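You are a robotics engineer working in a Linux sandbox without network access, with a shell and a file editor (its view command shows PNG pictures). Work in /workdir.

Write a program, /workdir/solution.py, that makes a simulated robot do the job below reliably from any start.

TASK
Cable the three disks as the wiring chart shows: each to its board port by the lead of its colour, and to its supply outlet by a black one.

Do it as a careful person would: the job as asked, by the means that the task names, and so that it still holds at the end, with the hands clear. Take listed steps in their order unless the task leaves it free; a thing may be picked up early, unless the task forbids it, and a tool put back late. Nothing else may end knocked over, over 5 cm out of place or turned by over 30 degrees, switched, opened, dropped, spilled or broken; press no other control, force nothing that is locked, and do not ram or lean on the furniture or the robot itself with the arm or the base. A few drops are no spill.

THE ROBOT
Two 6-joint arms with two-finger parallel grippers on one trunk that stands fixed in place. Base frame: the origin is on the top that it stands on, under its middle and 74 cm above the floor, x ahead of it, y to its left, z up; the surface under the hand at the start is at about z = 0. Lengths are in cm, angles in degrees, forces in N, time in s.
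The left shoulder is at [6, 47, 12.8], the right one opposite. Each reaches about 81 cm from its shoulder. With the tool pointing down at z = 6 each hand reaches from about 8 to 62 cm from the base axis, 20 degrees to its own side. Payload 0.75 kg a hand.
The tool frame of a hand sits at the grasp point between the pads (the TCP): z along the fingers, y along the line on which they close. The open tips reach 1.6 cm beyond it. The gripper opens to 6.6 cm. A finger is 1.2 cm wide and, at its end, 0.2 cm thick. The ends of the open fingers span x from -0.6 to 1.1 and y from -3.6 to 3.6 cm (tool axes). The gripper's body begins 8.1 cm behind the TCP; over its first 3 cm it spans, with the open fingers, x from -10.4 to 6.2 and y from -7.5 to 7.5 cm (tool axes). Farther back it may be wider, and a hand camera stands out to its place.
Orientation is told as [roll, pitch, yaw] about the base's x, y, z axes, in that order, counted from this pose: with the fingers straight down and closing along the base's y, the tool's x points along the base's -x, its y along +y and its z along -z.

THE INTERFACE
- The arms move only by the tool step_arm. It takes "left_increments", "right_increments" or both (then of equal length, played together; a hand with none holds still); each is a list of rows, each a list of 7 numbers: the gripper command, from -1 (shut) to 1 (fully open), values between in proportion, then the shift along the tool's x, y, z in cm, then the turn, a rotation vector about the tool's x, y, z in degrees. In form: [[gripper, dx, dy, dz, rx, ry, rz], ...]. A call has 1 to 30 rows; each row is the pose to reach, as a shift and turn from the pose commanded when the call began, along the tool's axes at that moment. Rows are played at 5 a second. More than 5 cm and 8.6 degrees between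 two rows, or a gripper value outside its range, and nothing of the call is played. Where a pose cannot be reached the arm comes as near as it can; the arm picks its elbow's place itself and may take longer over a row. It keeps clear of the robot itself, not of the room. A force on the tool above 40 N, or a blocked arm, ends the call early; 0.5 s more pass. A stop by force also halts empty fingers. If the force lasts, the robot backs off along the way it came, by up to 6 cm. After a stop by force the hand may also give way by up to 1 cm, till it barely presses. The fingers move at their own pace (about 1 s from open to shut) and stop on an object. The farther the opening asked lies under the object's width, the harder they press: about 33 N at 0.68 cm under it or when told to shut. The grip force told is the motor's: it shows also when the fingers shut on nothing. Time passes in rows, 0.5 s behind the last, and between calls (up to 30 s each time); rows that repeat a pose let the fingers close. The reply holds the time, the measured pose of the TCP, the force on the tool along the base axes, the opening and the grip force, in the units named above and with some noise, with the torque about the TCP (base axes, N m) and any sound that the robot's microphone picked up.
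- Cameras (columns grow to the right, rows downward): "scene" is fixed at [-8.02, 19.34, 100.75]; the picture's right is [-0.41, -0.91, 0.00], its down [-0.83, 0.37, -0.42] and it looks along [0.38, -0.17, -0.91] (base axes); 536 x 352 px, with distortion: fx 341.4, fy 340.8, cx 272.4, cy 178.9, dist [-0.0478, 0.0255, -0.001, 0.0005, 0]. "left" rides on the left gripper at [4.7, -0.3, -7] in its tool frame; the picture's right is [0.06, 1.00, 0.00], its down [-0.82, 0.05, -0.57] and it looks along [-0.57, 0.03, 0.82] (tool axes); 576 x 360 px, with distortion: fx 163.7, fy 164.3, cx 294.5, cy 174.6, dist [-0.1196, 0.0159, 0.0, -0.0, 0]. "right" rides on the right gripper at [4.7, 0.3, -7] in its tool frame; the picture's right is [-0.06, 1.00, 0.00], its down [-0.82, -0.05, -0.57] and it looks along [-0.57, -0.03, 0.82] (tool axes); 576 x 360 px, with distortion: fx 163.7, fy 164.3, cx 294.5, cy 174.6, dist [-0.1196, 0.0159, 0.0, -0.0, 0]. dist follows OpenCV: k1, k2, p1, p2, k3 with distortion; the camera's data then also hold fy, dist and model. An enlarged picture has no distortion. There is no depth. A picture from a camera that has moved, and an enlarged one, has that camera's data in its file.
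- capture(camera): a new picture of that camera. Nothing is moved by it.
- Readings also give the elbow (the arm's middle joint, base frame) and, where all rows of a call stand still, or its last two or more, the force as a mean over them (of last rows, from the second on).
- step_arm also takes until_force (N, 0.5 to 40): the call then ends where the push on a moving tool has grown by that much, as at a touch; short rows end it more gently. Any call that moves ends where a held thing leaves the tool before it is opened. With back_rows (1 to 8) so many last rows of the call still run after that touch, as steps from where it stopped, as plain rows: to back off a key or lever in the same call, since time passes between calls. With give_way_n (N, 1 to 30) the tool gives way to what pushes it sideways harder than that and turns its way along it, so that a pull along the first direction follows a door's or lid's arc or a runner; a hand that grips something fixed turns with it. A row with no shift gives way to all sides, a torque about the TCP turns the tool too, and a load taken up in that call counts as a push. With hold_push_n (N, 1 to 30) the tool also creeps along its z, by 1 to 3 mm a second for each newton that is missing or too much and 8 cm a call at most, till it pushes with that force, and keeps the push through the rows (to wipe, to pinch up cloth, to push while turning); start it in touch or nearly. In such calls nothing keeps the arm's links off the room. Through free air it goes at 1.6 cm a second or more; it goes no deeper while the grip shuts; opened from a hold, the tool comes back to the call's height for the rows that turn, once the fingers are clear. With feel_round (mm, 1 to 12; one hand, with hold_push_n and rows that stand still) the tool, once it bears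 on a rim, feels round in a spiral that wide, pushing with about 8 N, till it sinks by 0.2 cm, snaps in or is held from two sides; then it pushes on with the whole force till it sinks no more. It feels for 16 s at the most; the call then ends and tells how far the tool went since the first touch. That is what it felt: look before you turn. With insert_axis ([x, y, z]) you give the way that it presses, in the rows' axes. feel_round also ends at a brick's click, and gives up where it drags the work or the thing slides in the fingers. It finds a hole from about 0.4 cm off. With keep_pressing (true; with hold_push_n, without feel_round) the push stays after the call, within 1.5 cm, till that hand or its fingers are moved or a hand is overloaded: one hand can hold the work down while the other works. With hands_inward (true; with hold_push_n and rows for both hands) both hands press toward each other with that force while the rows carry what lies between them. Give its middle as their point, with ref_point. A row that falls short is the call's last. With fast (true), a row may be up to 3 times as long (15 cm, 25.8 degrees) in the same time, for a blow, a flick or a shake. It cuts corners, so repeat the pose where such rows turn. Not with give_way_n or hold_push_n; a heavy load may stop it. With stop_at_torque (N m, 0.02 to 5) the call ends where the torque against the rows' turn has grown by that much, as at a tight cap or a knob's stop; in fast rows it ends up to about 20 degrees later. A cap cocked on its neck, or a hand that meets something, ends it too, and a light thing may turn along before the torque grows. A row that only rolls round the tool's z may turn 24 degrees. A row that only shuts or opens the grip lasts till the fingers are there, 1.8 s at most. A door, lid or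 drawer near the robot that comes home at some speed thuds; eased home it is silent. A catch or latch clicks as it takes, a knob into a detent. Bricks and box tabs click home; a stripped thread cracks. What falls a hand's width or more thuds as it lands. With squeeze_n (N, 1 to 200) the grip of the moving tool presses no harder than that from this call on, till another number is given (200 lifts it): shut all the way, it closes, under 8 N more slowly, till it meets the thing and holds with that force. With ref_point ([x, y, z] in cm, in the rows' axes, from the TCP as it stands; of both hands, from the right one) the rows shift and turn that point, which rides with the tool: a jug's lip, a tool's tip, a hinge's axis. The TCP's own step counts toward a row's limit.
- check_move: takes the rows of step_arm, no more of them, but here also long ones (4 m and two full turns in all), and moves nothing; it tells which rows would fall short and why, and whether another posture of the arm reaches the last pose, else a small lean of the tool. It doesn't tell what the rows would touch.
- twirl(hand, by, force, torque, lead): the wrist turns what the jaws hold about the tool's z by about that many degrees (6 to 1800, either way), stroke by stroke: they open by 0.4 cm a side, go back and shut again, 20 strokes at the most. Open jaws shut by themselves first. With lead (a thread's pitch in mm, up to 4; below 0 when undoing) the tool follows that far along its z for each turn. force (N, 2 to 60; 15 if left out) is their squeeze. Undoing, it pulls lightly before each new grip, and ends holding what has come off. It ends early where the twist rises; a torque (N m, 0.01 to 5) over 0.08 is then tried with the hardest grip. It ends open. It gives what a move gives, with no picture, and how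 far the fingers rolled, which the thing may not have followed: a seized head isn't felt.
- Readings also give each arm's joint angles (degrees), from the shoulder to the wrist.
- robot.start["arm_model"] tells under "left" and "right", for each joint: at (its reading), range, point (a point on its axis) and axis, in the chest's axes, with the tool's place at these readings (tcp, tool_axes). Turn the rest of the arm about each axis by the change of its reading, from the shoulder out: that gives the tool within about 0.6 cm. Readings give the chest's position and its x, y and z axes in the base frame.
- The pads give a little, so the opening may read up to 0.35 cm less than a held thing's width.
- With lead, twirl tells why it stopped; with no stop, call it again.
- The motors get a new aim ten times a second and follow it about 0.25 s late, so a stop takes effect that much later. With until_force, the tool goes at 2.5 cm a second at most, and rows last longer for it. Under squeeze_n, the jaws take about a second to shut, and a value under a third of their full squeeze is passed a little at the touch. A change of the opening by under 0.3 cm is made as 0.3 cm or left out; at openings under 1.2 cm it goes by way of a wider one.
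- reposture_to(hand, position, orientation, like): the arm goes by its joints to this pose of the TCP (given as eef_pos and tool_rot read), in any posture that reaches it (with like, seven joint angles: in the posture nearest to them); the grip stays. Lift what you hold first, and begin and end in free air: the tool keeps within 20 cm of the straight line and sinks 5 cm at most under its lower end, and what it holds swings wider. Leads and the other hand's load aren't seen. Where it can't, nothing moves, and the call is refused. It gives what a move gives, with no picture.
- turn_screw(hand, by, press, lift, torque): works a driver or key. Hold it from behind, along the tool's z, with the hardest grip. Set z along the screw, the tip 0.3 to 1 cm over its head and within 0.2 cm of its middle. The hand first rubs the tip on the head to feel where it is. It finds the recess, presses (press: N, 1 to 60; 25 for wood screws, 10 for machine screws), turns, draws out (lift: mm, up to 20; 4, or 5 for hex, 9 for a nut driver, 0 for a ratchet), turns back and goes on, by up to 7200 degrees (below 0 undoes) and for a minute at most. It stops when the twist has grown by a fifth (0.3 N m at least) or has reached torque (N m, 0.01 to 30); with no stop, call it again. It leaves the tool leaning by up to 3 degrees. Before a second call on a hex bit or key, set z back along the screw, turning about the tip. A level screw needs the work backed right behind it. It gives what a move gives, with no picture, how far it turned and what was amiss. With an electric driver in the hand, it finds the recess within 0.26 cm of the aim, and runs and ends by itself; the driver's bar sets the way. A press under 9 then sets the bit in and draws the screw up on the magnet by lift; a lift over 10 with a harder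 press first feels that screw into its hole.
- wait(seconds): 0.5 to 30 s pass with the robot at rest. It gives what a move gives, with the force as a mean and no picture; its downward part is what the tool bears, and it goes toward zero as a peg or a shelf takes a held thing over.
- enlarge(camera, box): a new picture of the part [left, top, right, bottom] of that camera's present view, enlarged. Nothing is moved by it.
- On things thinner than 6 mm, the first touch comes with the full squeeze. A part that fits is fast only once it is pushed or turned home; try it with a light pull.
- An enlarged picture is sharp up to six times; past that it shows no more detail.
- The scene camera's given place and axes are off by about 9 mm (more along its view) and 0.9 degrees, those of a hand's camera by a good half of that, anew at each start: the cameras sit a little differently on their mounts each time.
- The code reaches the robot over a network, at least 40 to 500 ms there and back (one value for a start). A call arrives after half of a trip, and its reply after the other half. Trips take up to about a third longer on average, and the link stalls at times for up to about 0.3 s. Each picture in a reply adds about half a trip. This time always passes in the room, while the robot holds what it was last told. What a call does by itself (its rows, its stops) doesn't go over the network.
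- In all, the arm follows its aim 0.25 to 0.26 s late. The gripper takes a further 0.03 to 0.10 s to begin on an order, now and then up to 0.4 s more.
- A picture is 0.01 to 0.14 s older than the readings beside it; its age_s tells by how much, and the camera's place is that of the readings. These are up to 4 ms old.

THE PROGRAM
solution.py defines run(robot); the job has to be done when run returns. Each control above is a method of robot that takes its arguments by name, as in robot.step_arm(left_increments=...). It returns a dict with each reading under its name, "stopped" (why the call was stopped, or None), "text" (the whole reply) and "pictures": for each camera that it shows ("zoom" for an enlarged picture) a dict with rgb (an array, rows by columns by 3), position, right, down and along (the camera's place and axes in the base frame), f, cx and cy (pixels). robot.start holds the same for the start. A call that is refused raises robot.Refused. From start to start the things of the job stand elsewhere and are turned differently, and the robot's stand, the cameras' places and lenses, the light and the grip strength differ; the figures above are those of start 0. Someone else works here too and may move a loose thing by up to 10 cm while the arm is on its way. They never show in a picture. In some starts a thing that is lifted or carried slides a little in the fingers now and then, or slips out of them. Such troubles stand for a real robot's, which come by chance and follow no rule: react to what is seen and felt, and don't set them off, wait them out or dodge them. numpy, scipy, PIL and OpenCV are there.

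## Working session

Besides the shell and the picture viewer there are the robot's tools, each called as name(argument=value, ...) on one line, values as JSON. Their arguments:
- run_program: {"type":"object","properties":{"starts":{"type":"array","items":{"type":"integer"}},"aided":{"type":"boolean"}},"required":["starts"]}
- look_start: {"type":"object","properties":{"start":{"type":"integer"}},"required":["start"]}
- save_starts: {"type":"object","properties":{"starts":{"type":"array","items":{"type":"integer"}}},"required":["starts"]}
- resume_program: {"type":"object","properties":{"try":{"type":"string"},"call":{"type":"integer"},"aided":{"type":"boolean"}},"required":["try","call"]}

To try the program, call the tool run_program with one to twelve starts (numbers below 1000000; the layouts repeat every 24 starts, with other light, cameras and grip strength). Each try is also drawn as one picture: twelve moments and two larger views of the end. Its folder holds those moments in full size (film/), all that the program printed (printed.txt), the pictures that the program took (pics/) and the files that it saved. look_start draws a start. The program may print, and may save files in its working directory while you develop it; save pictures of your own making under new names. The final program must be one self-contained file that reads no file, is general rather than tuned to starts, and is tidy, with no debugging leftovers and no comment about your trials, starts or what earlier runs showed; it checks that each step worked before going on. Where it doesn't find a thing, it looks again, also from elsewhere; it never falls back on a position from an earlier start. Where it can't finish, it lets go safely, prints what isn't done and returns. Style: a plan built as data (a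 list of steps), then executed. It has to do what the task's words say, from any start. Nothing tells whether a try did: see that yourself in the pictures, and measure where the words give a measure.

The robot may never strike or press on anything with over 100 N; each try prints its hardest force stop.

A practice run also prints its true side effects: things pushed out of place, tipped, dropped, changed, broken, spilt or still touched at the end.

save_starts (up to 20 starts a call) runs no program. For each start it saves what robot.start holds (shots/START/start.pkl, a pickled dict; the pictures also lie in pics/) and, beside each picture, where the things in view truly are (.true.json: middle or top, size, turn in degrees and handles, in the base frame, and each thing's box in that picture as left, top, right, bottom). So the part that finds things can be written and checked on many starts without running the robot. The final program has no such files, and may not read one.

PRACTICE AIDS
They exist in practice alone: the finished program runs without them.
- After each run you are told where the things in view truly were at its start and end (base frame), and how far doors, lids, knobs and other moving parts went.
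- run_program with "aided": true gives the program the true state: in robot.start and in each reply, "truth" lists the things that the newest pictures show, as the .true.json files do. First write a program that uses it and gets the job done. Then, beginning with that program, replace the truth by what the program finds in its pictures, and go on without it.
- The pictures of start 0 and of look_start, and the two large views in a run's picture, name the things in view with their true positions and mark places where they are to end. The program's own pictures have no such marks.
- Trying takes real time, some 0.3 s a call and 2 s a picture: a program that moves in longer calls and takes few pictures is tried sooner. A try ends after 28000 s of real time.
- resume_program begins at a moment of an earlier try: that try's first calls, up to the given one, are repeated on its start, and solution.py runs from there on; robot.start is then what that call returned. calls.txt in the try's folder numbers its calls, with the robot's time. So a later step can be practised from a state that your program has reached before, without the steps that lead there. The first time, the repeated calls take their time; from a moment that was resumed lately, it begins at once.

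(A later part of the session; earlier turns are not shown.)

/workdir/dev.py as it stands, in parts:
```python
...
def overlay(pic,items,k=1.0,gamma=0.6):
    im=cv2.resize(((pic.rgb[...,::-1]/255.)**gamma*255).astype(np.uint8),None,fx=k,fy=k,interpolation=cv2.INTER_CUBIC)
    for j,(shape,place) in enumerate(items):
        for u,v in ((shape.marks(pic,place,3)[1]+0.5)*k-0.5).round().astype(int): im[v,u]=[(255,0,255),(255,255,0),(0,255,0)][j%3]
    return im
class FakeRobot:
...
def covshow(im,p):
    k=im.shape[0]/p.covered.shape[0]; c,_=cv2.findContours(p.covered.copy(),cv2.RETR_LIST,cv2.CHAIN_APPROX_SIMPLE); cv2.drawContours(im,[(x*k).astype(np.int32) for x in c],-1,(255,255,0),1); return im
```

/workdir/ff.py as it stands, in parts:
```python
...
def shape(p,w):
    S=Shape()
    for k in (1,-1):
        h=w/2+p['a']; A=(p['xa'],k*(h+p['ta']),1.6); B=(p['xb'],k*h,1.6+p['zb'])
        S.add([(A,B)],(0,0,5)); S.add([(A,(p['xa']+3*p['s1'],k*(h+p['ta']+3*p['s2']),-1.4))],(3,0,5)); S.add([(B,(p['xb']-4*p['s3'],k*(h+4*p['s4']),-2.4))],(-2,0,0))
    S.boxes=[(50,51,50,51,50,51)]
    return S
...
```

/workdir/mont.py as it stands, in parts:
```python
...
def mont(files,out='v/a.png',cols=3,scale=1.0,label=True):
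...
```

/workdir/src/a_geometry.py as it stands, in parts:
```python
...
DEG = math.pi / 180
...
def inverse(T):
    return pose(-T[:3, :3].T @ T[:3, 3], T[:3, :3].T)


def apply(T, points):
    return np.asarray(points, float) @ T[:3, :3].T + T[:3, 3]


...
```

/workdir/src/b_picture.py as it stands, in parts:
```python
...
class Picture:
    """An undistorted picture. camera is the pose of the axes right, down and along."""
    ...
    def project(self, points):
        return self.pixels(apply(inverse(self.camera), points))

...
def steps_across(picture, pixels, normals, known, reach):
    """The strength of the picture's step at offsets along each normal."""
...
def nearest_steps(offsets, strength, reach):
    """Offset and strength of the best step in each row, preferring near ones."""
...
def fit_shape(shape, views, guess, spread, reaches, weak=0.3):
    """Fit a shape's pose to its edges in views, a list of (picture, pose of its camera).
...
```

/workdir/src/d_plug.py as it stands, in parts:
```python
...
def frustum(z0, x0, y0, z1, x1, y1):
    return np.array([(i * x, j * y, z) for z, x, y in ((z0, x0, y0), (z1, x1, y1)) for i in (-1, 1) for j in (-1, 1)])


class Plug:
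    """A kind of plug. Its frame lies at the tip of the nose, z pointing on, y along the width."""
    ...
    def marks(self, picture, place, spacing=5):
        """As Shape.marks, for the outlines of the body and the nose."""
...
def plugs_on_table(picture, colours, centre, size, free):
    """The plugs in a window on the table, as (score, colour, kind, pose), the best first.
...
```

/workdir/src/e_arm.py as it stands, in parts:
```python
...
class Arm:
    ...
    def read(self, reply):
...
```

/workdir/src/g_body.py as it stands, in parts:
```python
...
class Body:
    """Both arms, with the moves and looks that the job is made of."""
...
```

```bash
cd /workdir && cat src/g_body.py src/h_survey.py xlib.py x4.py dev.py mont.py
```

```text
# ---------------------------------------------------------------- moving and looking

def cube(centre, half):
    return np.asarray(centre, float) + np.array(list(itertools.product((-1, 1), repeat=3))) * half


def timed(paths, speed):
    """Rows along paths, a dict of corners in joint angles, that start and end gently."""
    count = len(next(iter(paths.values())))
    at = np.linspace(0, count - 1, max(60, 3 * count))

    def rows_at(marks):
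        return {arm: np.column_stack([np.interp(marks, np.arange(count), column) for column in np.transpose(corners)])
                for arm, corners in paths.items()}

    cost = np.full(len(at) - 1, 1e-6)
    for arm, rows in rows_at(at).items():
        _, _, tcp, R = arm.chain.links(rows)
        turn = np.linalg.norm(np.diff(R, axis=0), axis=(1, 2)) / math.sqrt(2)
        cost = np.max([cost, np.linalg.norm(np.diff(tcp, axis=0), axis=1) / speed, turn / (6.5 * DEG),
                       np.abs(np.diff(rows, axis=0)).max(1) / (9 * DEG)], axis=0)
    total = np.r_[0, np.cumsum(cost)]
    t = np.linspace(0, 1, math.ceil(total[-1] * 1.4) + 1)[1:]
    return rows_at(np.interp((t - 0.4 * np.sin(2 * math.pi * t) / (2 * math.pi)) * total[-1], total, at))


class Body:
    """Both arms, with the moves and looks that the job is made of."""

    def __init__(self, robot):
        self.robot = robot
        self.left, self.right = self.arms = [Arm(side, robot.start) for side in ("left", "right")]
        self.room, self.sightings = Room(self.arms), []

    def other(self, arm):
        return self.right if arm is self.left else self.left

    def read(self, reply):
        for arm in self.arms:
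            arm.read(reply)
        return reply

    def synchronise(self, arm):
        """Give the arm a known command: the pose in which it is."""
        reading = arm.reading
        turn = Rotation.from_matrix(reading[:3, :3] @ pointing(0, 0)).as_euler("xyz", degrees=True)
        arm.take_command_from_reading()
        self.read(self.robot.reposture_to(hand=arm.side, position=reading[:3, 3].tolist(), orientation=turn.tolist()))

    def play(self, paths, hold=0, **options):
        """Play rows of true joint angles. Raises Trouble if the robot stops on the way."""
        paths = {arm: np.vstack([rows] + [rows[-1]] * hold) for arm, rows in paths.items()}
        for first in range(0, len(next(iter(paths.values()))), 30):
            parts = {arm: arm.rows(rows[first:first + 30]) for arm, rows in paths.items()}
            reply = self.read(self.robot.step_arm(
                **{f"{arm.side}_increments": rows for arm, (rows, _) in parts.items()}, **options))
            for arm, (_, states) in parts.items():
                arm.told, arm.lead, arm.command = states[-1]
            if reply["stopped"]:
                for arm in paths:
                    arm.take_command_from_reading()
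                raise Trouble(f"the arm stopped: {reply['stopped']}")
        return reply

    def travel(self, goals, tether=None, speed=3.2):
        """Take arms to goals, a dict of joint angles, round whatever is in the way."""
        corners = self.room.way(goals, tether)
        if corners is None:
            raise Trouble("there is no free way for the arm")
        self.play(timed(corners, speed), hold=1)

    def glide(self, arm, *hands, speed=2.5):
        """Move the hand on straight lines through these poses."""
        path = arm.track(hands, slack=0.3)
        if path is None:
            raise Trouble(f"the {arm.side} arm can't reach")
        return self.play(timed({arm: path}, speed), hold=1)

    def nudge(self, arm, goal, speed=1.2):
        """Move the hand by what it lacks to this pose."""
        return self.glide(arm, goal @ inverse(arm.hand) @ arm.hand_at(arm.aim), speed=speed)

    def grip(self, arm, opening, **options):
        arm.opening = float(np.clip(opening, 0, OPEN))
        row = [arm.opening / OPEN * 2 - 1] + [0.0] * 6
        self.read(self.robot.step_arm(**{f"{arm.side}_increments": [row] * 3}, **options))

    def wait(self, seconds):
        self.read(self.robot.wait(seconds=seconds))

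    def look(self, arm, points=None, box=None):
        """An enlarged picture of these points, with the fingers and the other arm marked as covering."""
        data = self.robot.enlarge(camera=arm.side, box=box or arm.frame(points))["pictures"]["zoom"]
        arm.reading = camera_pose(data) @ inverse(arm.given_mount)
        picture = Picture(data, arm.hand @ arm.mount)
        arm.cover_fingers(picture)
        other = self.other(arm)
        centres, radii = spheres(other, (other.joints + other.offsets)[None])
        for local, radius in zip(apply(inverse(picture.camera), centres[0]), radii):
            if local[2] > max(radius + 1, 0.3 * np.linalg.norm(local)):
                size = (radius + 0.4) * picture.f * np.linalg.norm(local) / local[2] ** 2
                cv2.circle(picture.covered, picture.pixels(local).round().astype(int).tolist(), round(size), 1, -1)
        return picture

    def free_posture(self, arm, hands, margin=2.5, alone=False):
        """The joint angles for the first of these poses that is in reach and in free space."""
        for hand in hands:
            for angles in arm.postures(hand):
                if self.room.clearance({arm: angles}, alone=alone)[0] > margin:
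                    return angles
        return None


# ---------------------------------------------------------------- getting to know the place

FINGER_BOX = [186, 66, 402, 201]
REST = np.array([12, -22, 105, 0, 88, 12]) * DEG


def rest(body, *arms):
    body.travel({arm: REST + arm.offsets for arm in arms})


def outward(arm):
    """The azimuth from the middle of the table to the arm's own side."""
    return -arm.chain.sign * 90 * DEG


def watch(body, arm, target, azimuth, pitch, distance):
    """Bring the camera to about this view of a target. Tells whether there is such a view."""
    hands = (arm.watching(target, azimuth + turn * DEG, pitch + tilt * DEG, distance * stretch)
             for stretch in (1, 1.2, 0.85, 1.45) for tilt in (0, -12, 12, -25, 25)
             for turn in (0, -20, 20, -45, 45, -75, 75))
    angles = body.free_posture(arm, hands, 4.0)
    if angles is not None:
        body.travel({arm: angles})
    return angles is not None


def sight_tray(body, arm, picture):
    """Find the tray in a picture and use that to correct the arm's model. Tells whether it did."""
    room, share = body.room, 0.0
    if any(sighting[0] is arm for sighting in body.sightings):
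        slide, _ = best_slide(TRAY, picture, inverse(picture.camera) @ room.tray, 32)
        turn = pose(rotation=rot(np.array([-slide[1], slide[0], 0]) / picture.f))
        tray, share = fit_shape(TRAY, [(picture, picture.camera)], picture.camera @ turn @ inverse(picture.camera) @ room.tray,
                                np.array([1, 1, 1, 2 * DEG, 2 * DEG, 2 * DEG]), (9, 7, 5, 4, 3, 2, 2))
    if share < 0.55:
        tray, share = find_tray(picture, picture.on_level(picture.size / 2, 4)[:2])
    if share < 0.55:
        return False
    body.sightings.append((arm, arm.reading, arm.joints, inverse(picture.camera) @ tray))
    room.tray = calibrate(body.arms, body.sightings, tray if room.tray is None else room.tray)
    return True


def tray_points(tray):
    return apply(tray, cube((0, 0, 6), (12, 17, 6)))


def locate_tray(body):
    """Look for the tray from above, in one place after another."""
    for arm, x, y in ((body.right, 28, -8), (body.left, 28, 4), (body.right, 28, -24), (body.left, 28, 18),
                      (body.right, 16, -14), (body.left, 16, 8), (body.right, 40, -14)):
        if watch(body, arm, (x, y, 0), 0, 0, 40):
            if sight_tray(body, arm, body.look(arm, cube((x, y, 0), (13, 34, 0)))):
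                return
            rest(body, arm)
    raise Trouble("the tray is nowhere to be seen")


def learn_arm(body, arm):
    """Look at the tray and at the fingers in several postures, and correct the arm's model by that."""
    side, fingers, seen = -arm.chain.sign, [], 0
    rest(body, body.other(arm))
    for target, azimuth, pitch, distance in (
            ((-3, 0, 3), -20 * side, 12, 32), ((-2, 2 * side, 4), -55 * side, 28, 28), ((0, 1 * side, 4), 90 * side, -32, 32),
            ((1, 4 * side, 5), -8 * side, 42, 25), ((-2, 0, 4), 50 * side, -10, 30)):
        tray = body.room.tray
        if watch(body, arm, apply(tray, target), yaw_of(tray) + azimuth * DEG, pitch * DEG, distance):
            seen += sight_tray(body, arm, body.look(arm, tray_points(tray)))
            fingers.append(body.look(arm, box=FINGER_BOX))
    if seen < 2:
        raise Trouble(f"the {arm.side} camera doesn't find the tray")
    arm.find_mount(fingers)
    body.room.tray = calibrate(body.arms, body.sightings, body.room.tray)


import pickle,time,os
np.set_printoptions(precision=2,suppress=True,linewidth=200)
LOG=[]; TAG=['']
U6=np.array([1,1,1,DEG,DEG,DEG])
def spy_on(body):
    look=body.look
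    def spy(arm,*a,**k):
        p=look(arm,*a,**k); LOG.append(dict(side=arm.side,reading=arm.reading,joints=arm.joints,width=arm.width,camera=p.camera,hand=arm.hand,data=dict(rgb=p.rgb,f=p.f,cx=p.centre[0],cy=p.centre[1]),covered=np.packbits(p.covered),tag=TAG[0])); p.e=LOG[-1]; return p
    body.look=spy
def dump(body,name='log.pkl'):
    pickle.dump(dict(log=LOG,tray=body.room.tray,arms={a.side:dict(offsets=a.offsets,bend=a.bend,mount=a.mount,given=a.given_mount) for a in body.arms}),open(name,'wb'))
def truth(robot,key,cam='scene'):
    for t in robot.capture(camera=cam).get('truth',[]):
        if key in t['name'] and 'plug' in t['name']: print('     T',t['name'][:3],t['centre'],t['size'],'yaw',t['yaw'],'tilt',t['tilt'])
def begin(robot):
    body=Body(robot)
    for arm in body.arms: body.synchronise(arm)
    rest(body,*body.arms); locate_tray(body)
    for arm in (body.right,body.left): learn_arm(body,arm)
    spy_on(body); return body
def gr(theta,x=0.0,back=1.15):
    R=rot_y(-theta*DEG); return pose(np.array([x,0,-NOSE-back])-R[:,2]*TIP,R)
def back(T,d): return T@pose((0,0,-d))
def find(body,arm,colour,c,size=(30,24)):
    p=body.look(arm,cube(c,(size[0]/2,size[1]/2,0))); return [f for f in plugs_on_table(p,[colour],c,size,lambda P: True) if f[0]>0.45],p
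def pick(body,arm,colour,kind,c):
    TAG[0]='find'; watch(body,arm,c,outward(arm),-12*DEG,36); F,p=find(body,arm,colour,c)
    F=[f for f in F if f[2] is kind]; place=min(F,key=lambda f:np.linalg.norm(f[3][:3,3]-c))[3]
    G=gr(50); TAG[0]='pick '+kind.name
    arm.opening=kind.width+2.0
    body.travel({arm:arm.postures(back(place@G,10))[0]}); pics=[]
    for d in (10,5,1.5):
        if d<10: body.nudge(arm,back(place@G,d))
        pics.append(body.look(arm,apply(place@MIDDLE,cube((0,0,0),(0.5,2,2))))); new,share=fit_plug(kind,pics[-2:],place,LYING_SPREAD,0.5 if d==10 else 0.2)
        print('d',d,'hand err',difference(back(place@G,d),arm.hand)/U6,'plug moved',difference(place,new)/U6,round(share,2)); place=new; pics[-1].e['place']=place
    body.nudge(arm,place@G); print('at grasp',difference(place@G,arm.hand)/U6,arm.force)
    body.grip(arm,0); print('w',arm.width,difference(place@G,arm.hand)/U6)
    held=inverse(arm.hand)@place; TAG[0]='held '+kind.name
    def inhand():
        p=body.look(arm,apply(arm.hand@held@MIDDLE,cube((0,0,0),(0.5,1.6,1.9)))); new,share=fit_plug(kind,[p],arm.hand@held,(.3,.1,.3,2*DEG,5*DEG,1*DEG)); p.e['place']=new
        print('in hand',difference(arm.hand@held,new)/U6,round(share,2),arm.width)
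    inhand()
    body.glide(arm,shifted(arm.hand,(0,0,10))); inhand()
    return held,inhand
def run(robot):
  body=begin(robot); tray=body.room.tray
  try:
    for X,colour,kind,other,c in ((body.left,'yellow',DATA,DATA,apply(tray,(-4,24,0))),(body.right,'black',THICK,WIDE,apply(tray,(0,-24,0)))):
        Y=body.other(X); rest(body,Y); s=-X.chain.sign
        held,inhand=pick(body,X,colour,kind,c)
        up=pose((*X.hand[:2,3],44),pointing(outward(X),-90*DEG)); H=apply(tray,(-17,s*3,0))
        body.glide(X,shifted(X.hand,(0,0,12)),up,pose((*H[:2],44),pointing(outward(X),-100*DEG))); inhand()
        a=X.hand@held; print('a',apply(a,(0,0,-1.5)),X.joints/DEG); truth(robot,colour)
        b=apply(a,(0,0,-5.5))-UP*27.5; TAG[0]='hang '+other.name
        for pitch,d in ((30,24),(55,20),(55,14)):
            body.travel({Y:Y.postures(Y.watching(b,-outward(Y),pitch*DEG,d))[0]}); body.wait(2)
            for k in range(2): p=body.look(Y,cube(b,3.5)); p.e['guess']=b
            truth(robot,colour,Y.side)
        body.look(Y,box=[0,0,576,360])
        rest(body,Y)
        body.glide(X,pose((*apply(tray,(-6,s*26,0))[:2],44),pointing(outward(X),-90*DEG))); body.glide(X,pose(apply(tray,(-6,s*34,20)),pointing(outward(X),-40*DEG)),pose(apply(tray,(-6,s*24,4)),pointing(outward(X),-40*DEG)))
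        body.grip(X,4); body.glide(X,shifted(X.hand,(0,0,12)))
  finally: dump(body)
import glob,pickle,json,sys,time
exec(''.join(open(f).read() for f in sorted(glob.glob('/workdir/src/[a-y]_*.py'))))
from mont import mont
np.set_printoptions(precision=2,suppress=True,linewidth=200)
def campose(c): return pose(c['position'],Rotation.from_matrix(np.array([c['right'],c['down'],c['along']]).T).as_matrix())
def readpose(o,side): return pose(o[side+'_eef_pos'],Rotation.from_euler('xyz',o[side+'_tool_rot'],degrees=True).as_matrix()@np.diag([-1.,1,-1]))
def loadpic(f):
    c=json.load(open(f[:-4]+'.json')); c['rgb']=cv2.imread(f)[...,::-1].copy(); return Picture(c,campose(c))
def overlay(pic,items,k=1.0,gamma=0.6):
    im=cv2.resize(((pic.rgb[...,::-1]/255.)**gamma*255).astype(np.uint8),None,fx=k,fy=k,interpolation=cv2.INTER_CUBIC)
    for j,(shape,place) in enumerate(items):
        for u,v in ((shape.marks(pic,place,3)[1]+0.5)*k-0.5).round().astype(int): im[v,u]=[(255,0,255),(255,255,0),(0,255,0)][j%3]
    return im
class FakeRobot:
    def __init__(s,n): s.start=pickle.load(open(f'/workdir/shots/{n%24}/start.pkl','rb'))
def load_survey(d,n):
    o=pickle.load(open(d+'/survey.pkl','rb')); body=Body(FakeRobot(n)); body.room.tray=o['tray']; pics=[]
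    for a in body.arms:
        m=o['arms'][a.side]; a.offsets,a.bend,a.mount,a.given_mount=m['offsets'],m['bend'],m['mount'],m['given']
    for e in o['log']:
        a=getattr(body,e['side']); p=Picture(e['data'],a.truly(e['reading'],e['joints'])@a.mount); p.tag=e['tag']; p.side=e['side']; p.e=e
        p.covered=np.unpackbits(e['covered'])[:p.covered.size].reshape(p.covered.shape); pics.append(p)
    return o,body,pics
def covshow(im,p):
    k=im.shape[0]/p.covered.shape[0]; c,_=cv2.findContours(p.covered.copy(),cv2.RETR_LIST,cv2.CHAIN_APPROX_SIMPLE); cv2.drawContours(im,[(x*k).astype(np.int32) for x in c],-1,(255,255,0),1); return im
import sys,cv2,numpy as np
def mont(files,out='v/a.png',cols=3,scale=1.0,label=True):
    ims=[cv2.imread(f) if isinstance(f,str) else f for f in files]
    ims=[cv2.resize(i,None,fx=scale,fy=scale,interpolation=cv2.INTER_CUBIC if scale>1 else cv2.INTER_AREA) for i in ims]
    H=max(i.shape[0] for i in ims); W=max(i.shape[1] for i in ims)
    rows=(len(ims)+cols-1)//cols
    M=np.zeros((rows*H,cols*W,3),np.uint8)
    for k,i in enumerate(ims):
        M[k//cols*H:k//cols*H+i.shape[0],k%cols*W:k%cols*W+i.shape[1]]=i
        if label and isinstance(files[k],str): cv2.putText(M,files[k].split('/')[-1][:-4],(k%cols*W+3,k//cols*H+14),0,0.45,(255,0,255),1)
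    cv2.imwrite(out,M)
if __name__=='__main__':
    mont(sys.argv[3:],cols=int(sys.argv[1]),scale=float(sys.argv[2]))
```

View /workdir/start0/pics/000_scene.png

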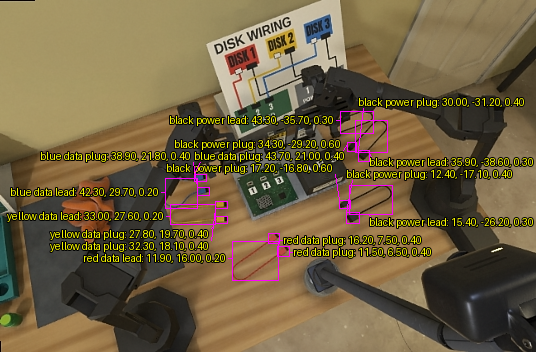

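```bash
cd /workdir && cat >> dev.py <<'EOF'
def load_log(d,n,name='log.pkl'):
    o=pickle.load(open(d+'/'+name,'rb')); body=Body(FakeRobot(n)); body.room.tray=o['tray']; pics=[]
    for a in body.arms:
        m=o['arms'][a.side]; a.offsets,a.bend,a.mount,a.given_mount=m['offsets'],m['bend'],m['mount'],m['given']
    for e in o['log']:
        p=Picture(e['data'],e['camera']); p.tag=e['tag']; p.side=e['side']; p.e=e
        p.covered=np.unpackbits(e['covered'])[:p.covered.size].reshape(p.covered.shape); pics.append(p)
    return o,body,pics
def lab(im,t): cv2.putText(im,str(t),(3,14),0,0.5,(255,0,255),1); return im
EOF
cat > t3.py <<'EOF'
from dev import *
o,body,pics=load_log('runs/018_start0',0)
for i,p in enumerate(pics): print(i,p.tag,p.side,p.rgb.shape,round(p.f),list(p.e.keys())[8:])
mont([lab(overlay(p,[],1.0,0.7),f'{i} {p.tag}') for i,p in enumerate(pics) if p.tag.startswith(('pick','held'))],cols=3,scale=0.9)
EOF
python3 t3.py
```

```text
0 find left (358, 576, 3) 378 ['tag']
1 pick data left (358, 576, 3) 894 ['tag', 'place']
2 pick data left (358, 576, 3) 917 ['tag', 'place']
3 pick data left (358, 576, 3) 824 ['tag', 'place']
4 held data left (358, 576, 3) 764 ['tag', 'place']
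5 held data left (358, 576, 3) 764 ['tag', 'place']
6 held data left (358, 576, 3) 764 ['tag', 'place']
7 hang data right (358, 576, 3) 651 ['tag', 'guess']
8 hang data right (358, 576, 3) 650 ['tag', 'guess']
9 hang data right (358, 576, 3) 535 ['tag', 'guess']
10 hang data right (358, 576, 3) 534 ['tag', 'guess']
11 hang data right (358, 576, 3) 356 ['tag', 'guess']
12 hang data right (358, 576, 3) 357 ['tag', 'guess']
13 hang data right (358, 576, 3) 130 ['tag']
14 find right (358, 576, 3) 381 ['tag']
15 pick thick right (358, 576, 3) 882 ['tag', 'place']
16 pick thick right (358, 576, 3) 905 ['tag', 'place']
17 pick thick right (358, 576, 3) 842 ['tag', 'place']
18 held thick right (358, 576, 3) 773 ['tag', 'place']
19 held thick right (358, 576, 3) 773 ['tag', 'place']
20 held thick right (358, 576, 3) 773 ['tag', 'place']
21 hang wide left (358, 576, 3) 648 ['tag', 'guess']
22 hang wide left (358, 576, 3) 647 ['tag', 'guess']
23 hang wide left (358, 576, 3) 536 ['tag', 'guess']
24 hang wide left (358, 576, 3) 536 ['tag', 'guess']
25 hang wide left (358, 576, 3) 360 ['tag', 'guess']
26 hang wide left (358, 576, 3) 359 ['tag', 'guess']
27 hang wide left (358, 576, 3) 130 ['tag']
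```

View /workdir/v/a.png

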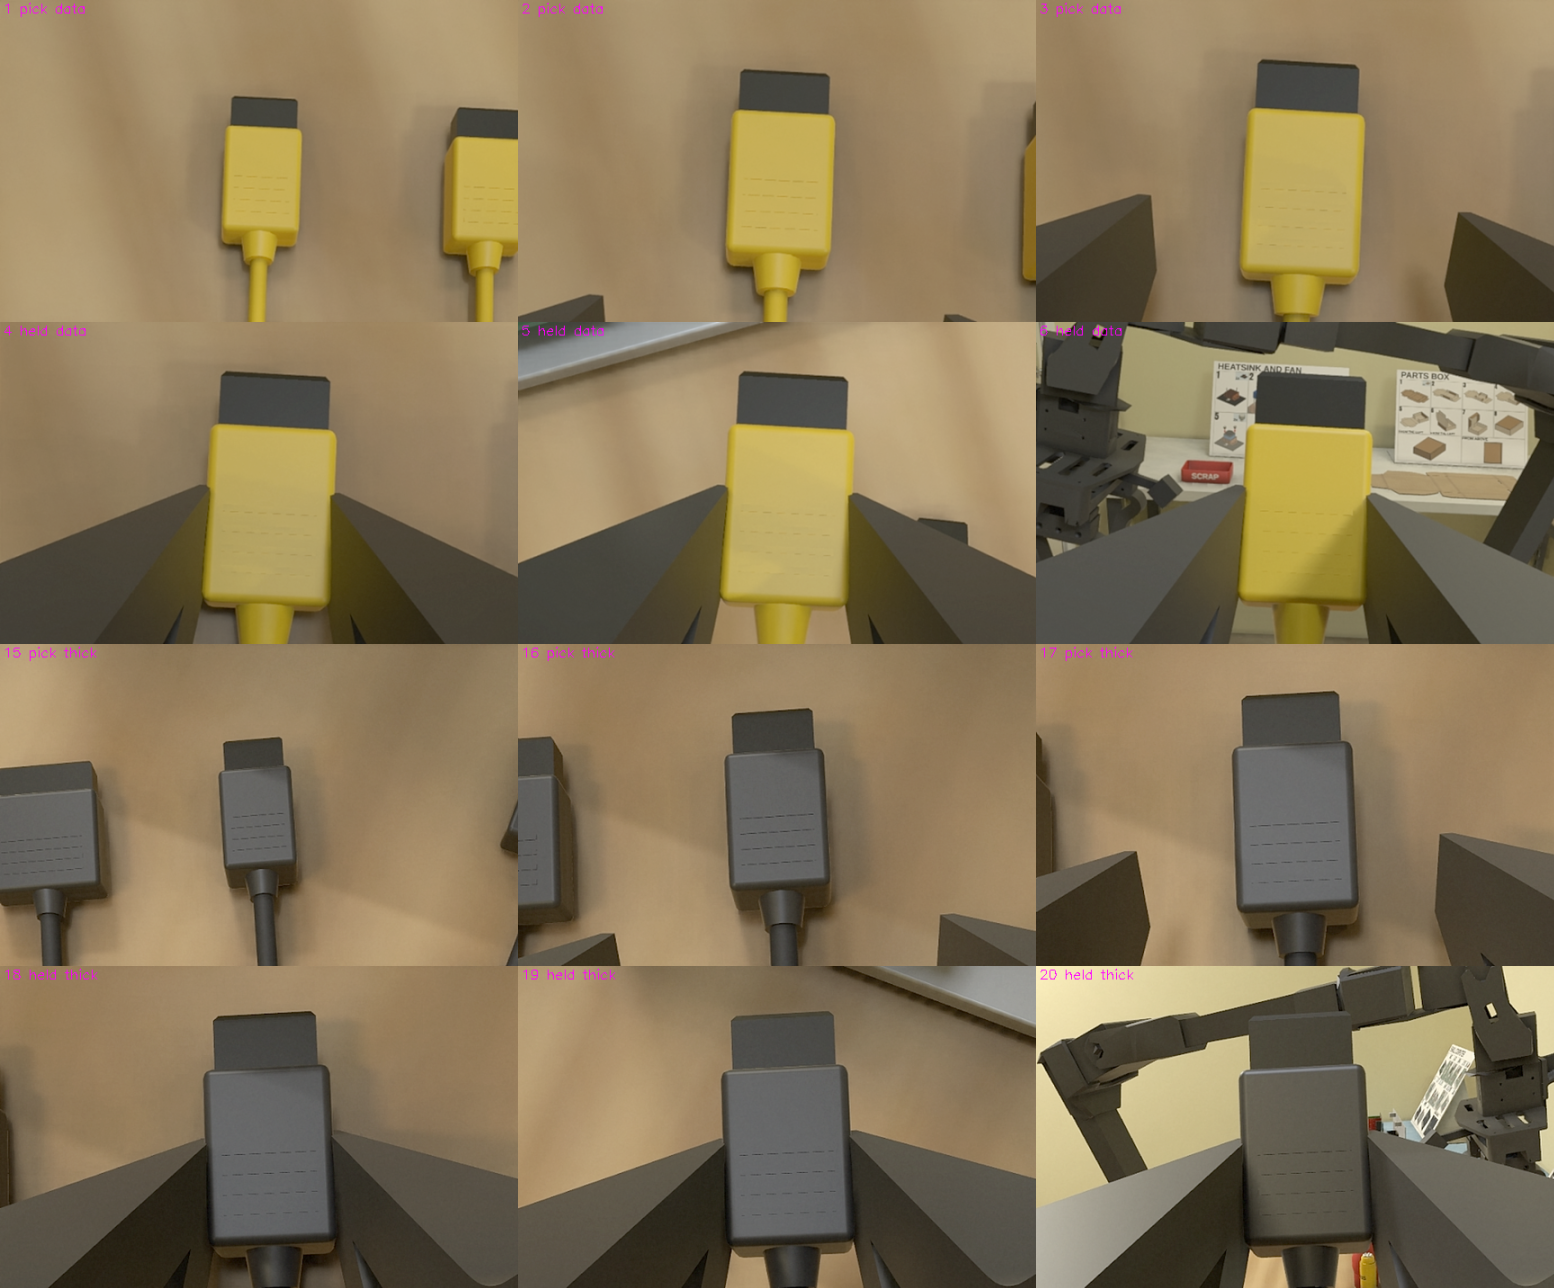

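```bash
cd /workdir && cat > t3.py <<'EOF'
from dev import *
o,body,pics=load_log('runs/018_start0',0)
mont([lab(overlay(pics[i],[],1.0,0.7),f'{i} {pics[i].tag}') for i in (7,9,11,21,23,25,13,27)],cols=3,scale=0.9)
EOF
python3 t3.py; grep -A40 -m1 "^a " runs/018_start0/printed.txt | cut -c1-160
```

```text
a [17.51 -3.84 44.33] [ 68.   -8.2 104.6 128.4  24.4  56.3]
     T yel [18.2, 1.2, 11.6] [0.8, 1.6, 3.0] yaw -85.0 tilt 3
     T yel [17.9, -3.9, 44.6] [0.8, 1.6, 3.0] yaw -90.0 tilt 150
     T yel [17.2, -0.3, 11.6] [0.8, 1.6, 3.0] yaw -83.0 tilt 4
     T yel [17.9, -3.9, 44.6] [0.8, 1.6, 3.0] yaw -90.0 tilt 150
     T yel [17.2, -0.3, 11.6] [0.8, 1.6, 3.0] yaw -83.0 tilt 4
     T yel [17.9, -3.9, 44.6] [0.8, 1.6, 3.0] yaw -90.0 tilt 150
     T yel [17.2, -0.3, 11.6] [0.8, 1.6, 3.0] yaw -83.0 tilt 4
     T yel [17.9, -3.9, 44.6] [0.8, 1.6, 3.0] yaw -90.0 tilt 150
d 10 hand err [-0.03  0.17 -0.22 -0.38 -0.59 -0.15] plug moved [-0.13 -0.1   0.07  1.07 -0.42 -0.06] 0.78
d 5 hand err [-0.12  0.04  0.03 -0.04  0.15  0.17] plug moved [-0.16 -0.01  0.1   0.   -0.47  0.13] 0.88
d 1.5 hand err [ 0.09 -0.05  0.03  0.18  0.23 -0.54] plug moved [ 0.04  0.02 -0.    0.25 -0.25 -0.16] 0.48
at grasp [-0.07  0.13  0.01 -0.25 -0.41 -0.07] [ 5.9 -2.3  7.8]
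w 1.48 [-0.01  0.14  0.05 -0.24 -0.31 -0.06]
in hand [ 0.05  0.16 -0.04 -0.22 -0.09  0.12] 0.86 1.48
in hand [ 0.05  0.16 -0.03 -0.12 -0.16  0.1 ] 0.86 1.48
in hand [ 0.05  0.15 -0.04  0.19  1.37  0.13] 0.94 1.48
a [17.1  -6.56 44.48] [ 58.1 -26.5 120.9 119.1  33.3  62.6]
     T bla [12.4, -17.1, 0.4] [0.8, 2.5, 3.0] yaw -86.0 tilt 90
     T bla [17.2, -16.8, 0.6] [1.1, 1.6, 3.0] yaw -86.0 tilt 90
     T bla [15.2, -11.1, 13.1] [0.8, 2.5, 3.0] yaw 76.0 tilt 12
     T bla [17.4, -6.5, 44.4] [1.1, 1.6, 3.0] yaw 90.0 tilt 151
     T bla [12.4, -17.1, 0.4] [0.8, 2.5, 3.0] yaw -86.0 tilt 90
     T bla [17.2, -16.8, 0.6] [1.1, 1.6, 3.0] yaw -86.0 tilt 90
     T bla [14.6, -10.3, 13.1] [0.8, 2.5, 3.0] yaw 74.0 tilt 14
     T bla [17.4, -6.5, 44.4] [1.1, 1.6, 3.0] yaw 90.0 tilt 151
     T bla [12.4, -17.1, 0.4] [0.8, 2.5, 3.0] yaw -86.0 tilt 90
     T bla [17.2, -16.8, 0.6] [1.1, 1.6, 3.0] yaw -86.0 tilt 90
     T bla [14.6, -10.3, 13.1] [0.8, 2.5, 3.0] yaw 74.0 tilt 14
     T bla [17.4, -6.5, 44.4] [1.1, 1.6, 3.0] yaw 90.0 tilt 151
     T bla [12.4, -17.1, 0.4] [0.8, 2.5, 3.0] yaw -86.0 tilt 90
     T bla [17.2, -16.8, 0.6] [1.1, 1.6, 3.0] yaw -86.0 tilt 90
     T bla [14.6, -10.3, 13.1] [0.8, 2.5, 3.0] yaw 74.0 tilt 14
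     T bla [17.4, -6.5, 44.4] [1.1, 1.6, 3.0] yaw 90.0 tilt 151
```

View /workdir/v/a.png

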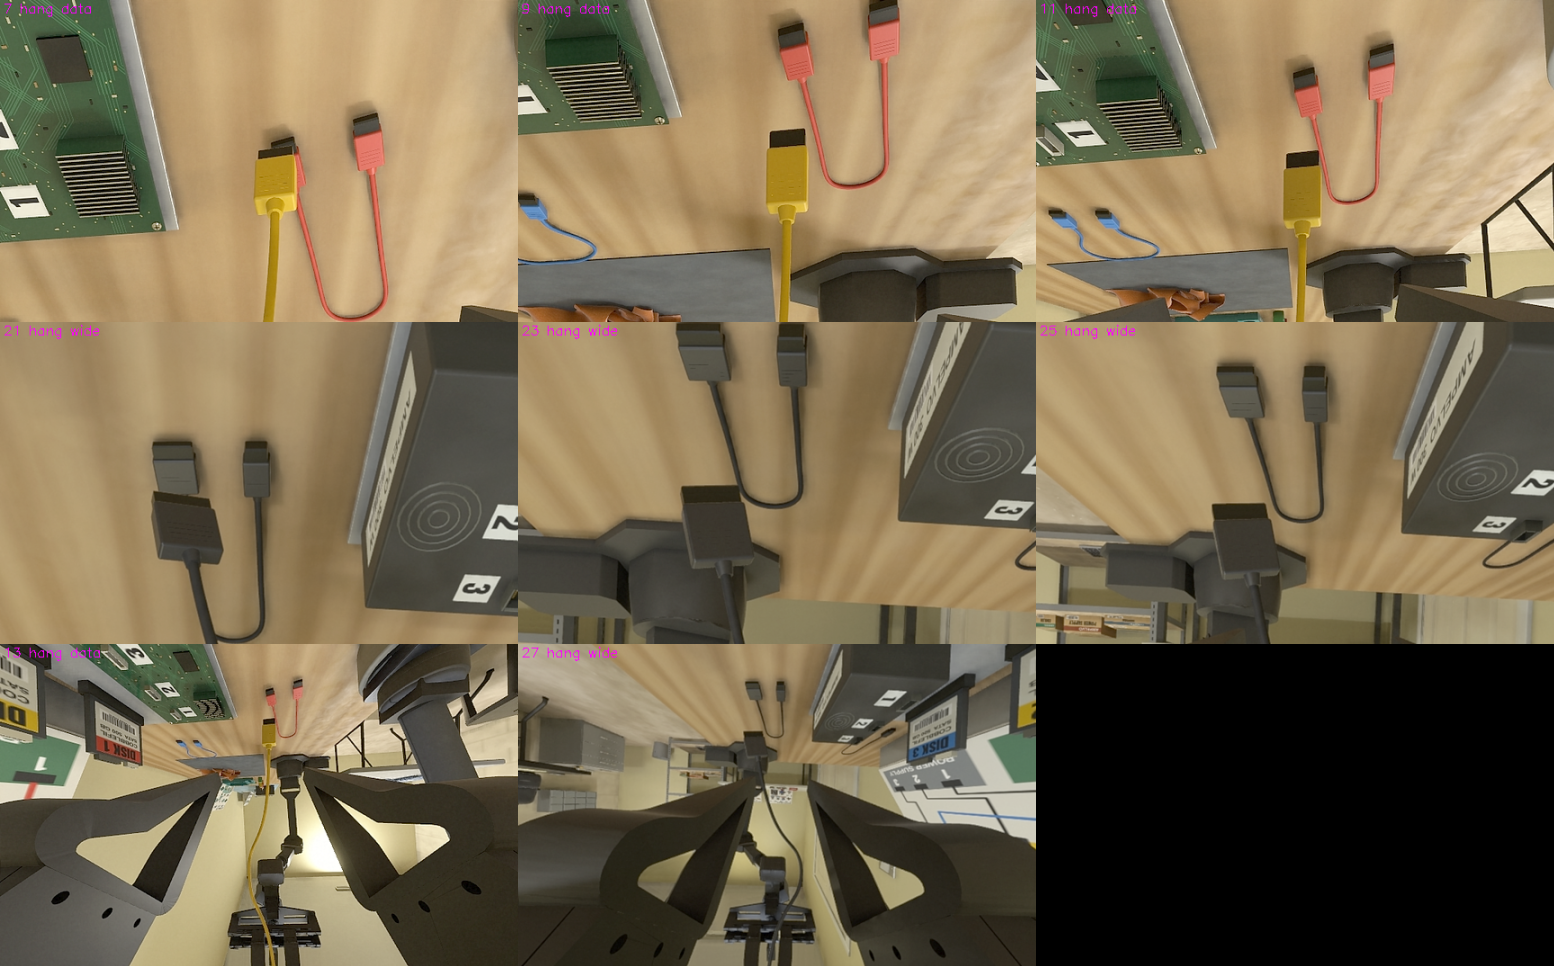

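```bash
cd /workdir && cat > t3.py <<'EOF'
from dev import *
o,body,pics=load_log('runs/018_start0',0)
def crop(i,x0,y0,x1,y1,k,g=0.5):
    im=pics[i].rgb[y0:y1,x0:x1,::-1]/255.
    return cv2.resize((np.clip(im*1.3,0,1)**g*255).astype(np.uint8),None,fx=k,fy=k,interpolation=cv2.INTER_CUBIC)
mont([crop(4,200,30,400,180,2.5,0.7),crop(18,200,30,400,180,2.5),crop(23,160,0,360,150,2.5),crop(21,130,120,330,270,2.5),crop(1,376,90,576,240,2.5,.7),crop(15,0,110,200,260,2.5),crop(9,260,0,460,150,2.5,.8),crop(7,250,110,450,260,2.5,.8)],cols=3)
EOF
python3 t3.py
```

```text
(no output)
```

View /workdir/v/a.png

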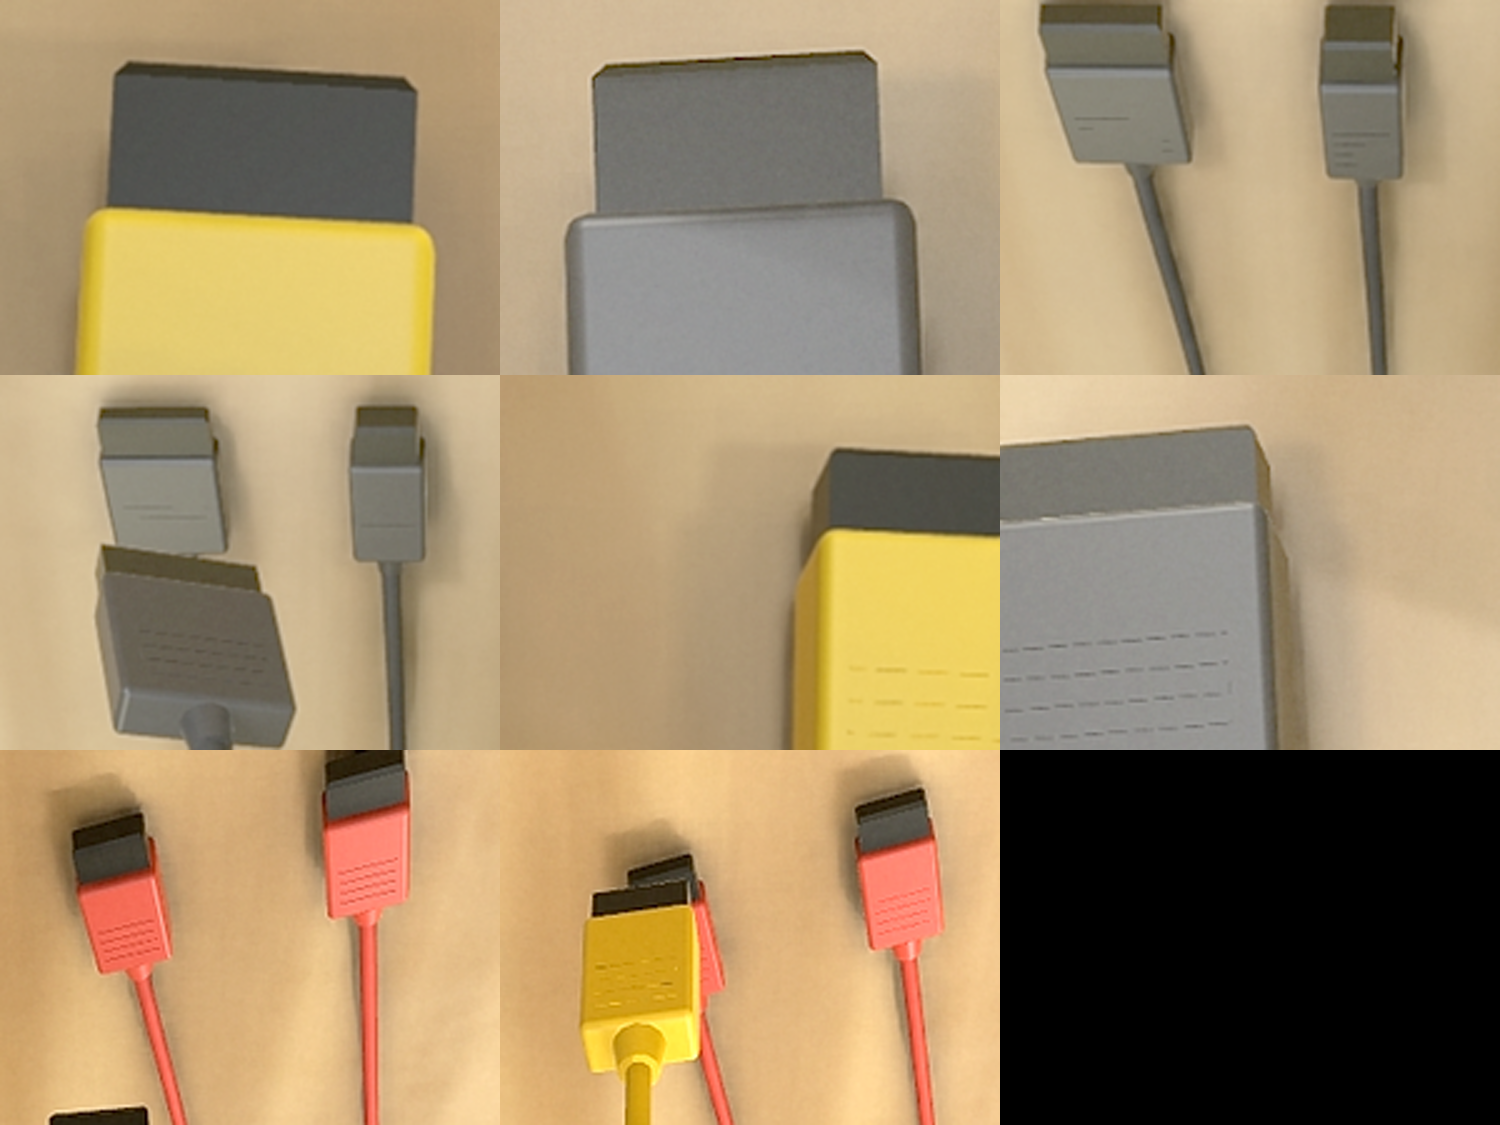

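```bash
cd /workdir && cat > t3.py <<'EOF'
from dev import *
from scipy.optimize import minimize
o,body,pics=load_log('runs/018_start0',0)
class P2(Plug):
    def __init__(s,thickness,width,nx,ny,ch,radius,length,front):
        Plug.__init__(s,'',thickness,width,(nx,ny),(0,0),radius,length,front)
        ny=width/2-ny
        s.nose=np.vstack([frustum(-front,nx,ny,-ch,nx,ny),frustum(-ch,nx,ny,0,nx-ch,ny-ch)[4:]])
def resid(shape,pic,T):
    pts,px,n,known,idx=shape.marks(pic,inverse(pic.camera)@T)
    off,st=nearest_steps(*steps_across(pic,px,n,known,3),3)
    w=np.clip(st-0.3,0,1); return off,w
# instances
def inst(i,colour,c,size):
    return [f for f in plugs_on_table(pics[i],[colour],c,size,lambda P: True) if f[0]>0.4]
I=[]
for i in (1,2,3): I.append(('data',i,pics[i].e['place']))
for i in (4,5): I.append(('data',i,pics[i].e['place']))
for i in (15,16,17,18,19): I.append(('thick',i,pics[i].e['place']))
for i in (7,9,11):
    for f in inst(i,'red',(14,8),(14,10)): I.append(('data',i,f[3]))
for i in (21,23,25):
    for f in inst(i,'black',(15,-17),(14,10)): I.append((f[2].name,i,f[3]))
print([(a,b) for a,b,c in I])
D={'data':(0.8,1.6),'thick':(1.1,1.6),'wide':(0.8,2.5)}
def kinds(x): return {k:P2(*D[k],D[k][0]/2-(x[0] if k!='thick' else x[1]),x[2],x[3],x[4],x[5],x[6]) for k in D}
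def cost(x,show=False):
    K=kinds(x); tot=0; ims=[]
    for k,i,T in I:
        T,sh=fit_shape(K[k],[(pics[i],pics[i].camera)],T,np.array([.5,.5,.5,.2,.05,.03]),(5,3,2,2))
        off,w=resid(K[k],pics[i],T); c=(w*np.minimum(np.abs(off),1.5)).sum()/w.sum(); tot+=c
        if show: print(k,i,round(c,2),round(sh,2),T[:3,3],T[2,:3]/DEG)
    return tot/len(I)
x=np.array([.1,.1,.1,.06,.1,3.0,.8]); c=cost(x)
for step in (0.03,0.015,0.008):
  for rep in range(2):
    for j in range(7):
        for s in (1,-1):
            while True:
                y=x.copy(); y[j]+=s*step; d=cost(y)
                if d<c-1e-4: x,c=y,d
                else: break
  print(x.round(3).tolist(),c)
cost(x,True)
EOF
time python3 t3.py
```

```text
[('data', 1), ('data', 2), ('data', 3), ('data', 4), ('data', 5), ('thick', 15), ('thick', 16), ('thick', 17), ('thick', 18), ('thick', 19), ('data', 7), ('data', 9), ('data', 9), ('data', 11), ('data', 11), ('thick', 21), ('wide', 23), ('thick', 23), ('wide', 25), ('thick', 25)]
[0.19, 0.13, 0.1, 0.06, 0.25, 2.97, 0.8] 0.324655796907061
[0.22, 0.115, 0.1, 0.06, 0.25, 2.97, 0.8] 0.3023781023654615
[0.212, 0.115, 0.1, 0.06, 0.25, 2.978, 0.8] 0.2985198326432647
data 1 0.17 0.97 [31.59 16.94  0.56] [57.29 -0.18 -0.71]
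data 2 0.19 0.96 [31.61 16.98  0.55] [57.27 -0.39 -1.82]
data 3 0.23 0.93 [31.61 17.01  0.52] [57.29 -0.23 -0.99]
data 4 0.21 0.97 [31.52 16.98  0.44] [57.02 -0.18 -5.66]
data 5 0.19 0.97 [31.32 17.21 10.08] [57.07  0.3  -5.11]
thick 15 0.51 0.75 [ 33.57 -27.9    0.43] [57.3  -0.13 -0.17]
thick 16 0.35 0.72 [ 33.55 -27.89   0.42] [57.29 -0.17 -0.84]
thick 17 0.16 0.77 [ 33.58 -27.9    0.54] [57.3   0.16 -0.01]
thick 18 0.12 0.6 [ 33.69 -27.84   0.48] [57.28  0.09 -1.34]
thick 19 0.13 0.58 [ 33.38 -28.04  10.12] [57.26 -0.58 -2.02]
data 7 0.3 1.0 [11.57  5.06  0.32] [57.3   0.07  0.09]
data 9 0.44 0.87 [11.45  5.46  0.35] [57.29 -0.17  0.28]
data 9 0.27 1.0 [16.27  6.59  0.34] [57.3  -0.21  0.14]
data 11 0.26 0.94 [16.26  6.48  0.36] [57.3   0.02  0.05]
data 11 0.34 1.0 [11.44  5.4   0.33] [57.3  -0.01  0.07]
thick 21 0.43 0.82 [ 16.85 -15.33   0.51] [57.29 -0.31  0.24]
wide 23 0.36 0.88 [ 12.19 -15.65   0.57] [57.3  -0.16  0.01]
thick 23 0.56 0.8 [ 16.93 -15.22   0.54] [57.29 -0.56  0.26]
wide 25 0.32 0.95 [ 12.15 -15.51   0.35] [57.29 -0.07  0.62]
thick 25 0.45 0.84 [ 16.92 -15.21   0.5 ] [57.29 -0.39  0.32]
real	0m27.702s
user	0m27.003s
sys	0m0.214s
```

```bash
cd /workdir && python3 - <<'EOF'
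s=open('t3.py').read()
s=s[:s.index('x=np.array([.1,.1')]
s+='''
x=np.array([.15,.15,.1,.06,.12,3.0,.8]); K=kinds(x); ims=[]
for k,i,T in I:
    if i in (3,4,17,18,21,23):
        T,sh=fit_shape(K[k],[(pics[i],pics[i].camera)],T,np.array([.5,.5,.5,.2,.05,.03]),(5,3,2,2))
        im=covshow(overlay(pics[i],[(K[k],inverse(pics[i].camera)@T)],2.0),pics[i]); u,v=(pics[i].project(apply(T,(0,0,-1.5)))*2).astype(int)
        im=cv2.copyMakeBorder(im,400,400,400,400,0); ims.append(im[v+400-330:v+400+330,u+400-250:u+400+250]); print(i,T[:3,3],T[2,:3]/DEG,sh)
mont(ims[:6],cols=3)
'''
open('t4.py','w').write(s)
EOF
python3 t4.py
```

```text
[('data', 1), ('data', 2), ('data', 3), ('data', 4), ('data', 5), ('thick', 15), ('thick', 16), ('thick', 17), ('thick', 18), ('thick', 19), ('data', 7), ('data', 9), ('data', 9), ('data', 11), ('data', 11), ('thick', 21), ('wide', 23), ('thick', 23), ('wide', 25), ('thick', 25)]
3 [31.6  16.99  0.42] [57.29 -0.15 -0.7 ] 0.9788732394366197
4 [31.52 16.99  0.4 ] [57.1  -0.17 -4.76] 0.9506172839506173
17 [ 33.55 -27.82   0.43] [57.29  0.25  0.22] 0.7947019867549668
18 [ 33.67 -27.78   0.4 ] [57.28  0.11 -1.45] 0.7264150943396226
21 [ 16.86 -15.33   0.48] [57.29 -0.41  0.26] 0.8125
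23 [ 12.17 -15.55   0.38] [57.3  -0.07  0.29] 0.9411764705882353
23 [ 16.95 -15.2    0.47] [57.29 -0.66  0.4 ] 0.8235294117647058
```

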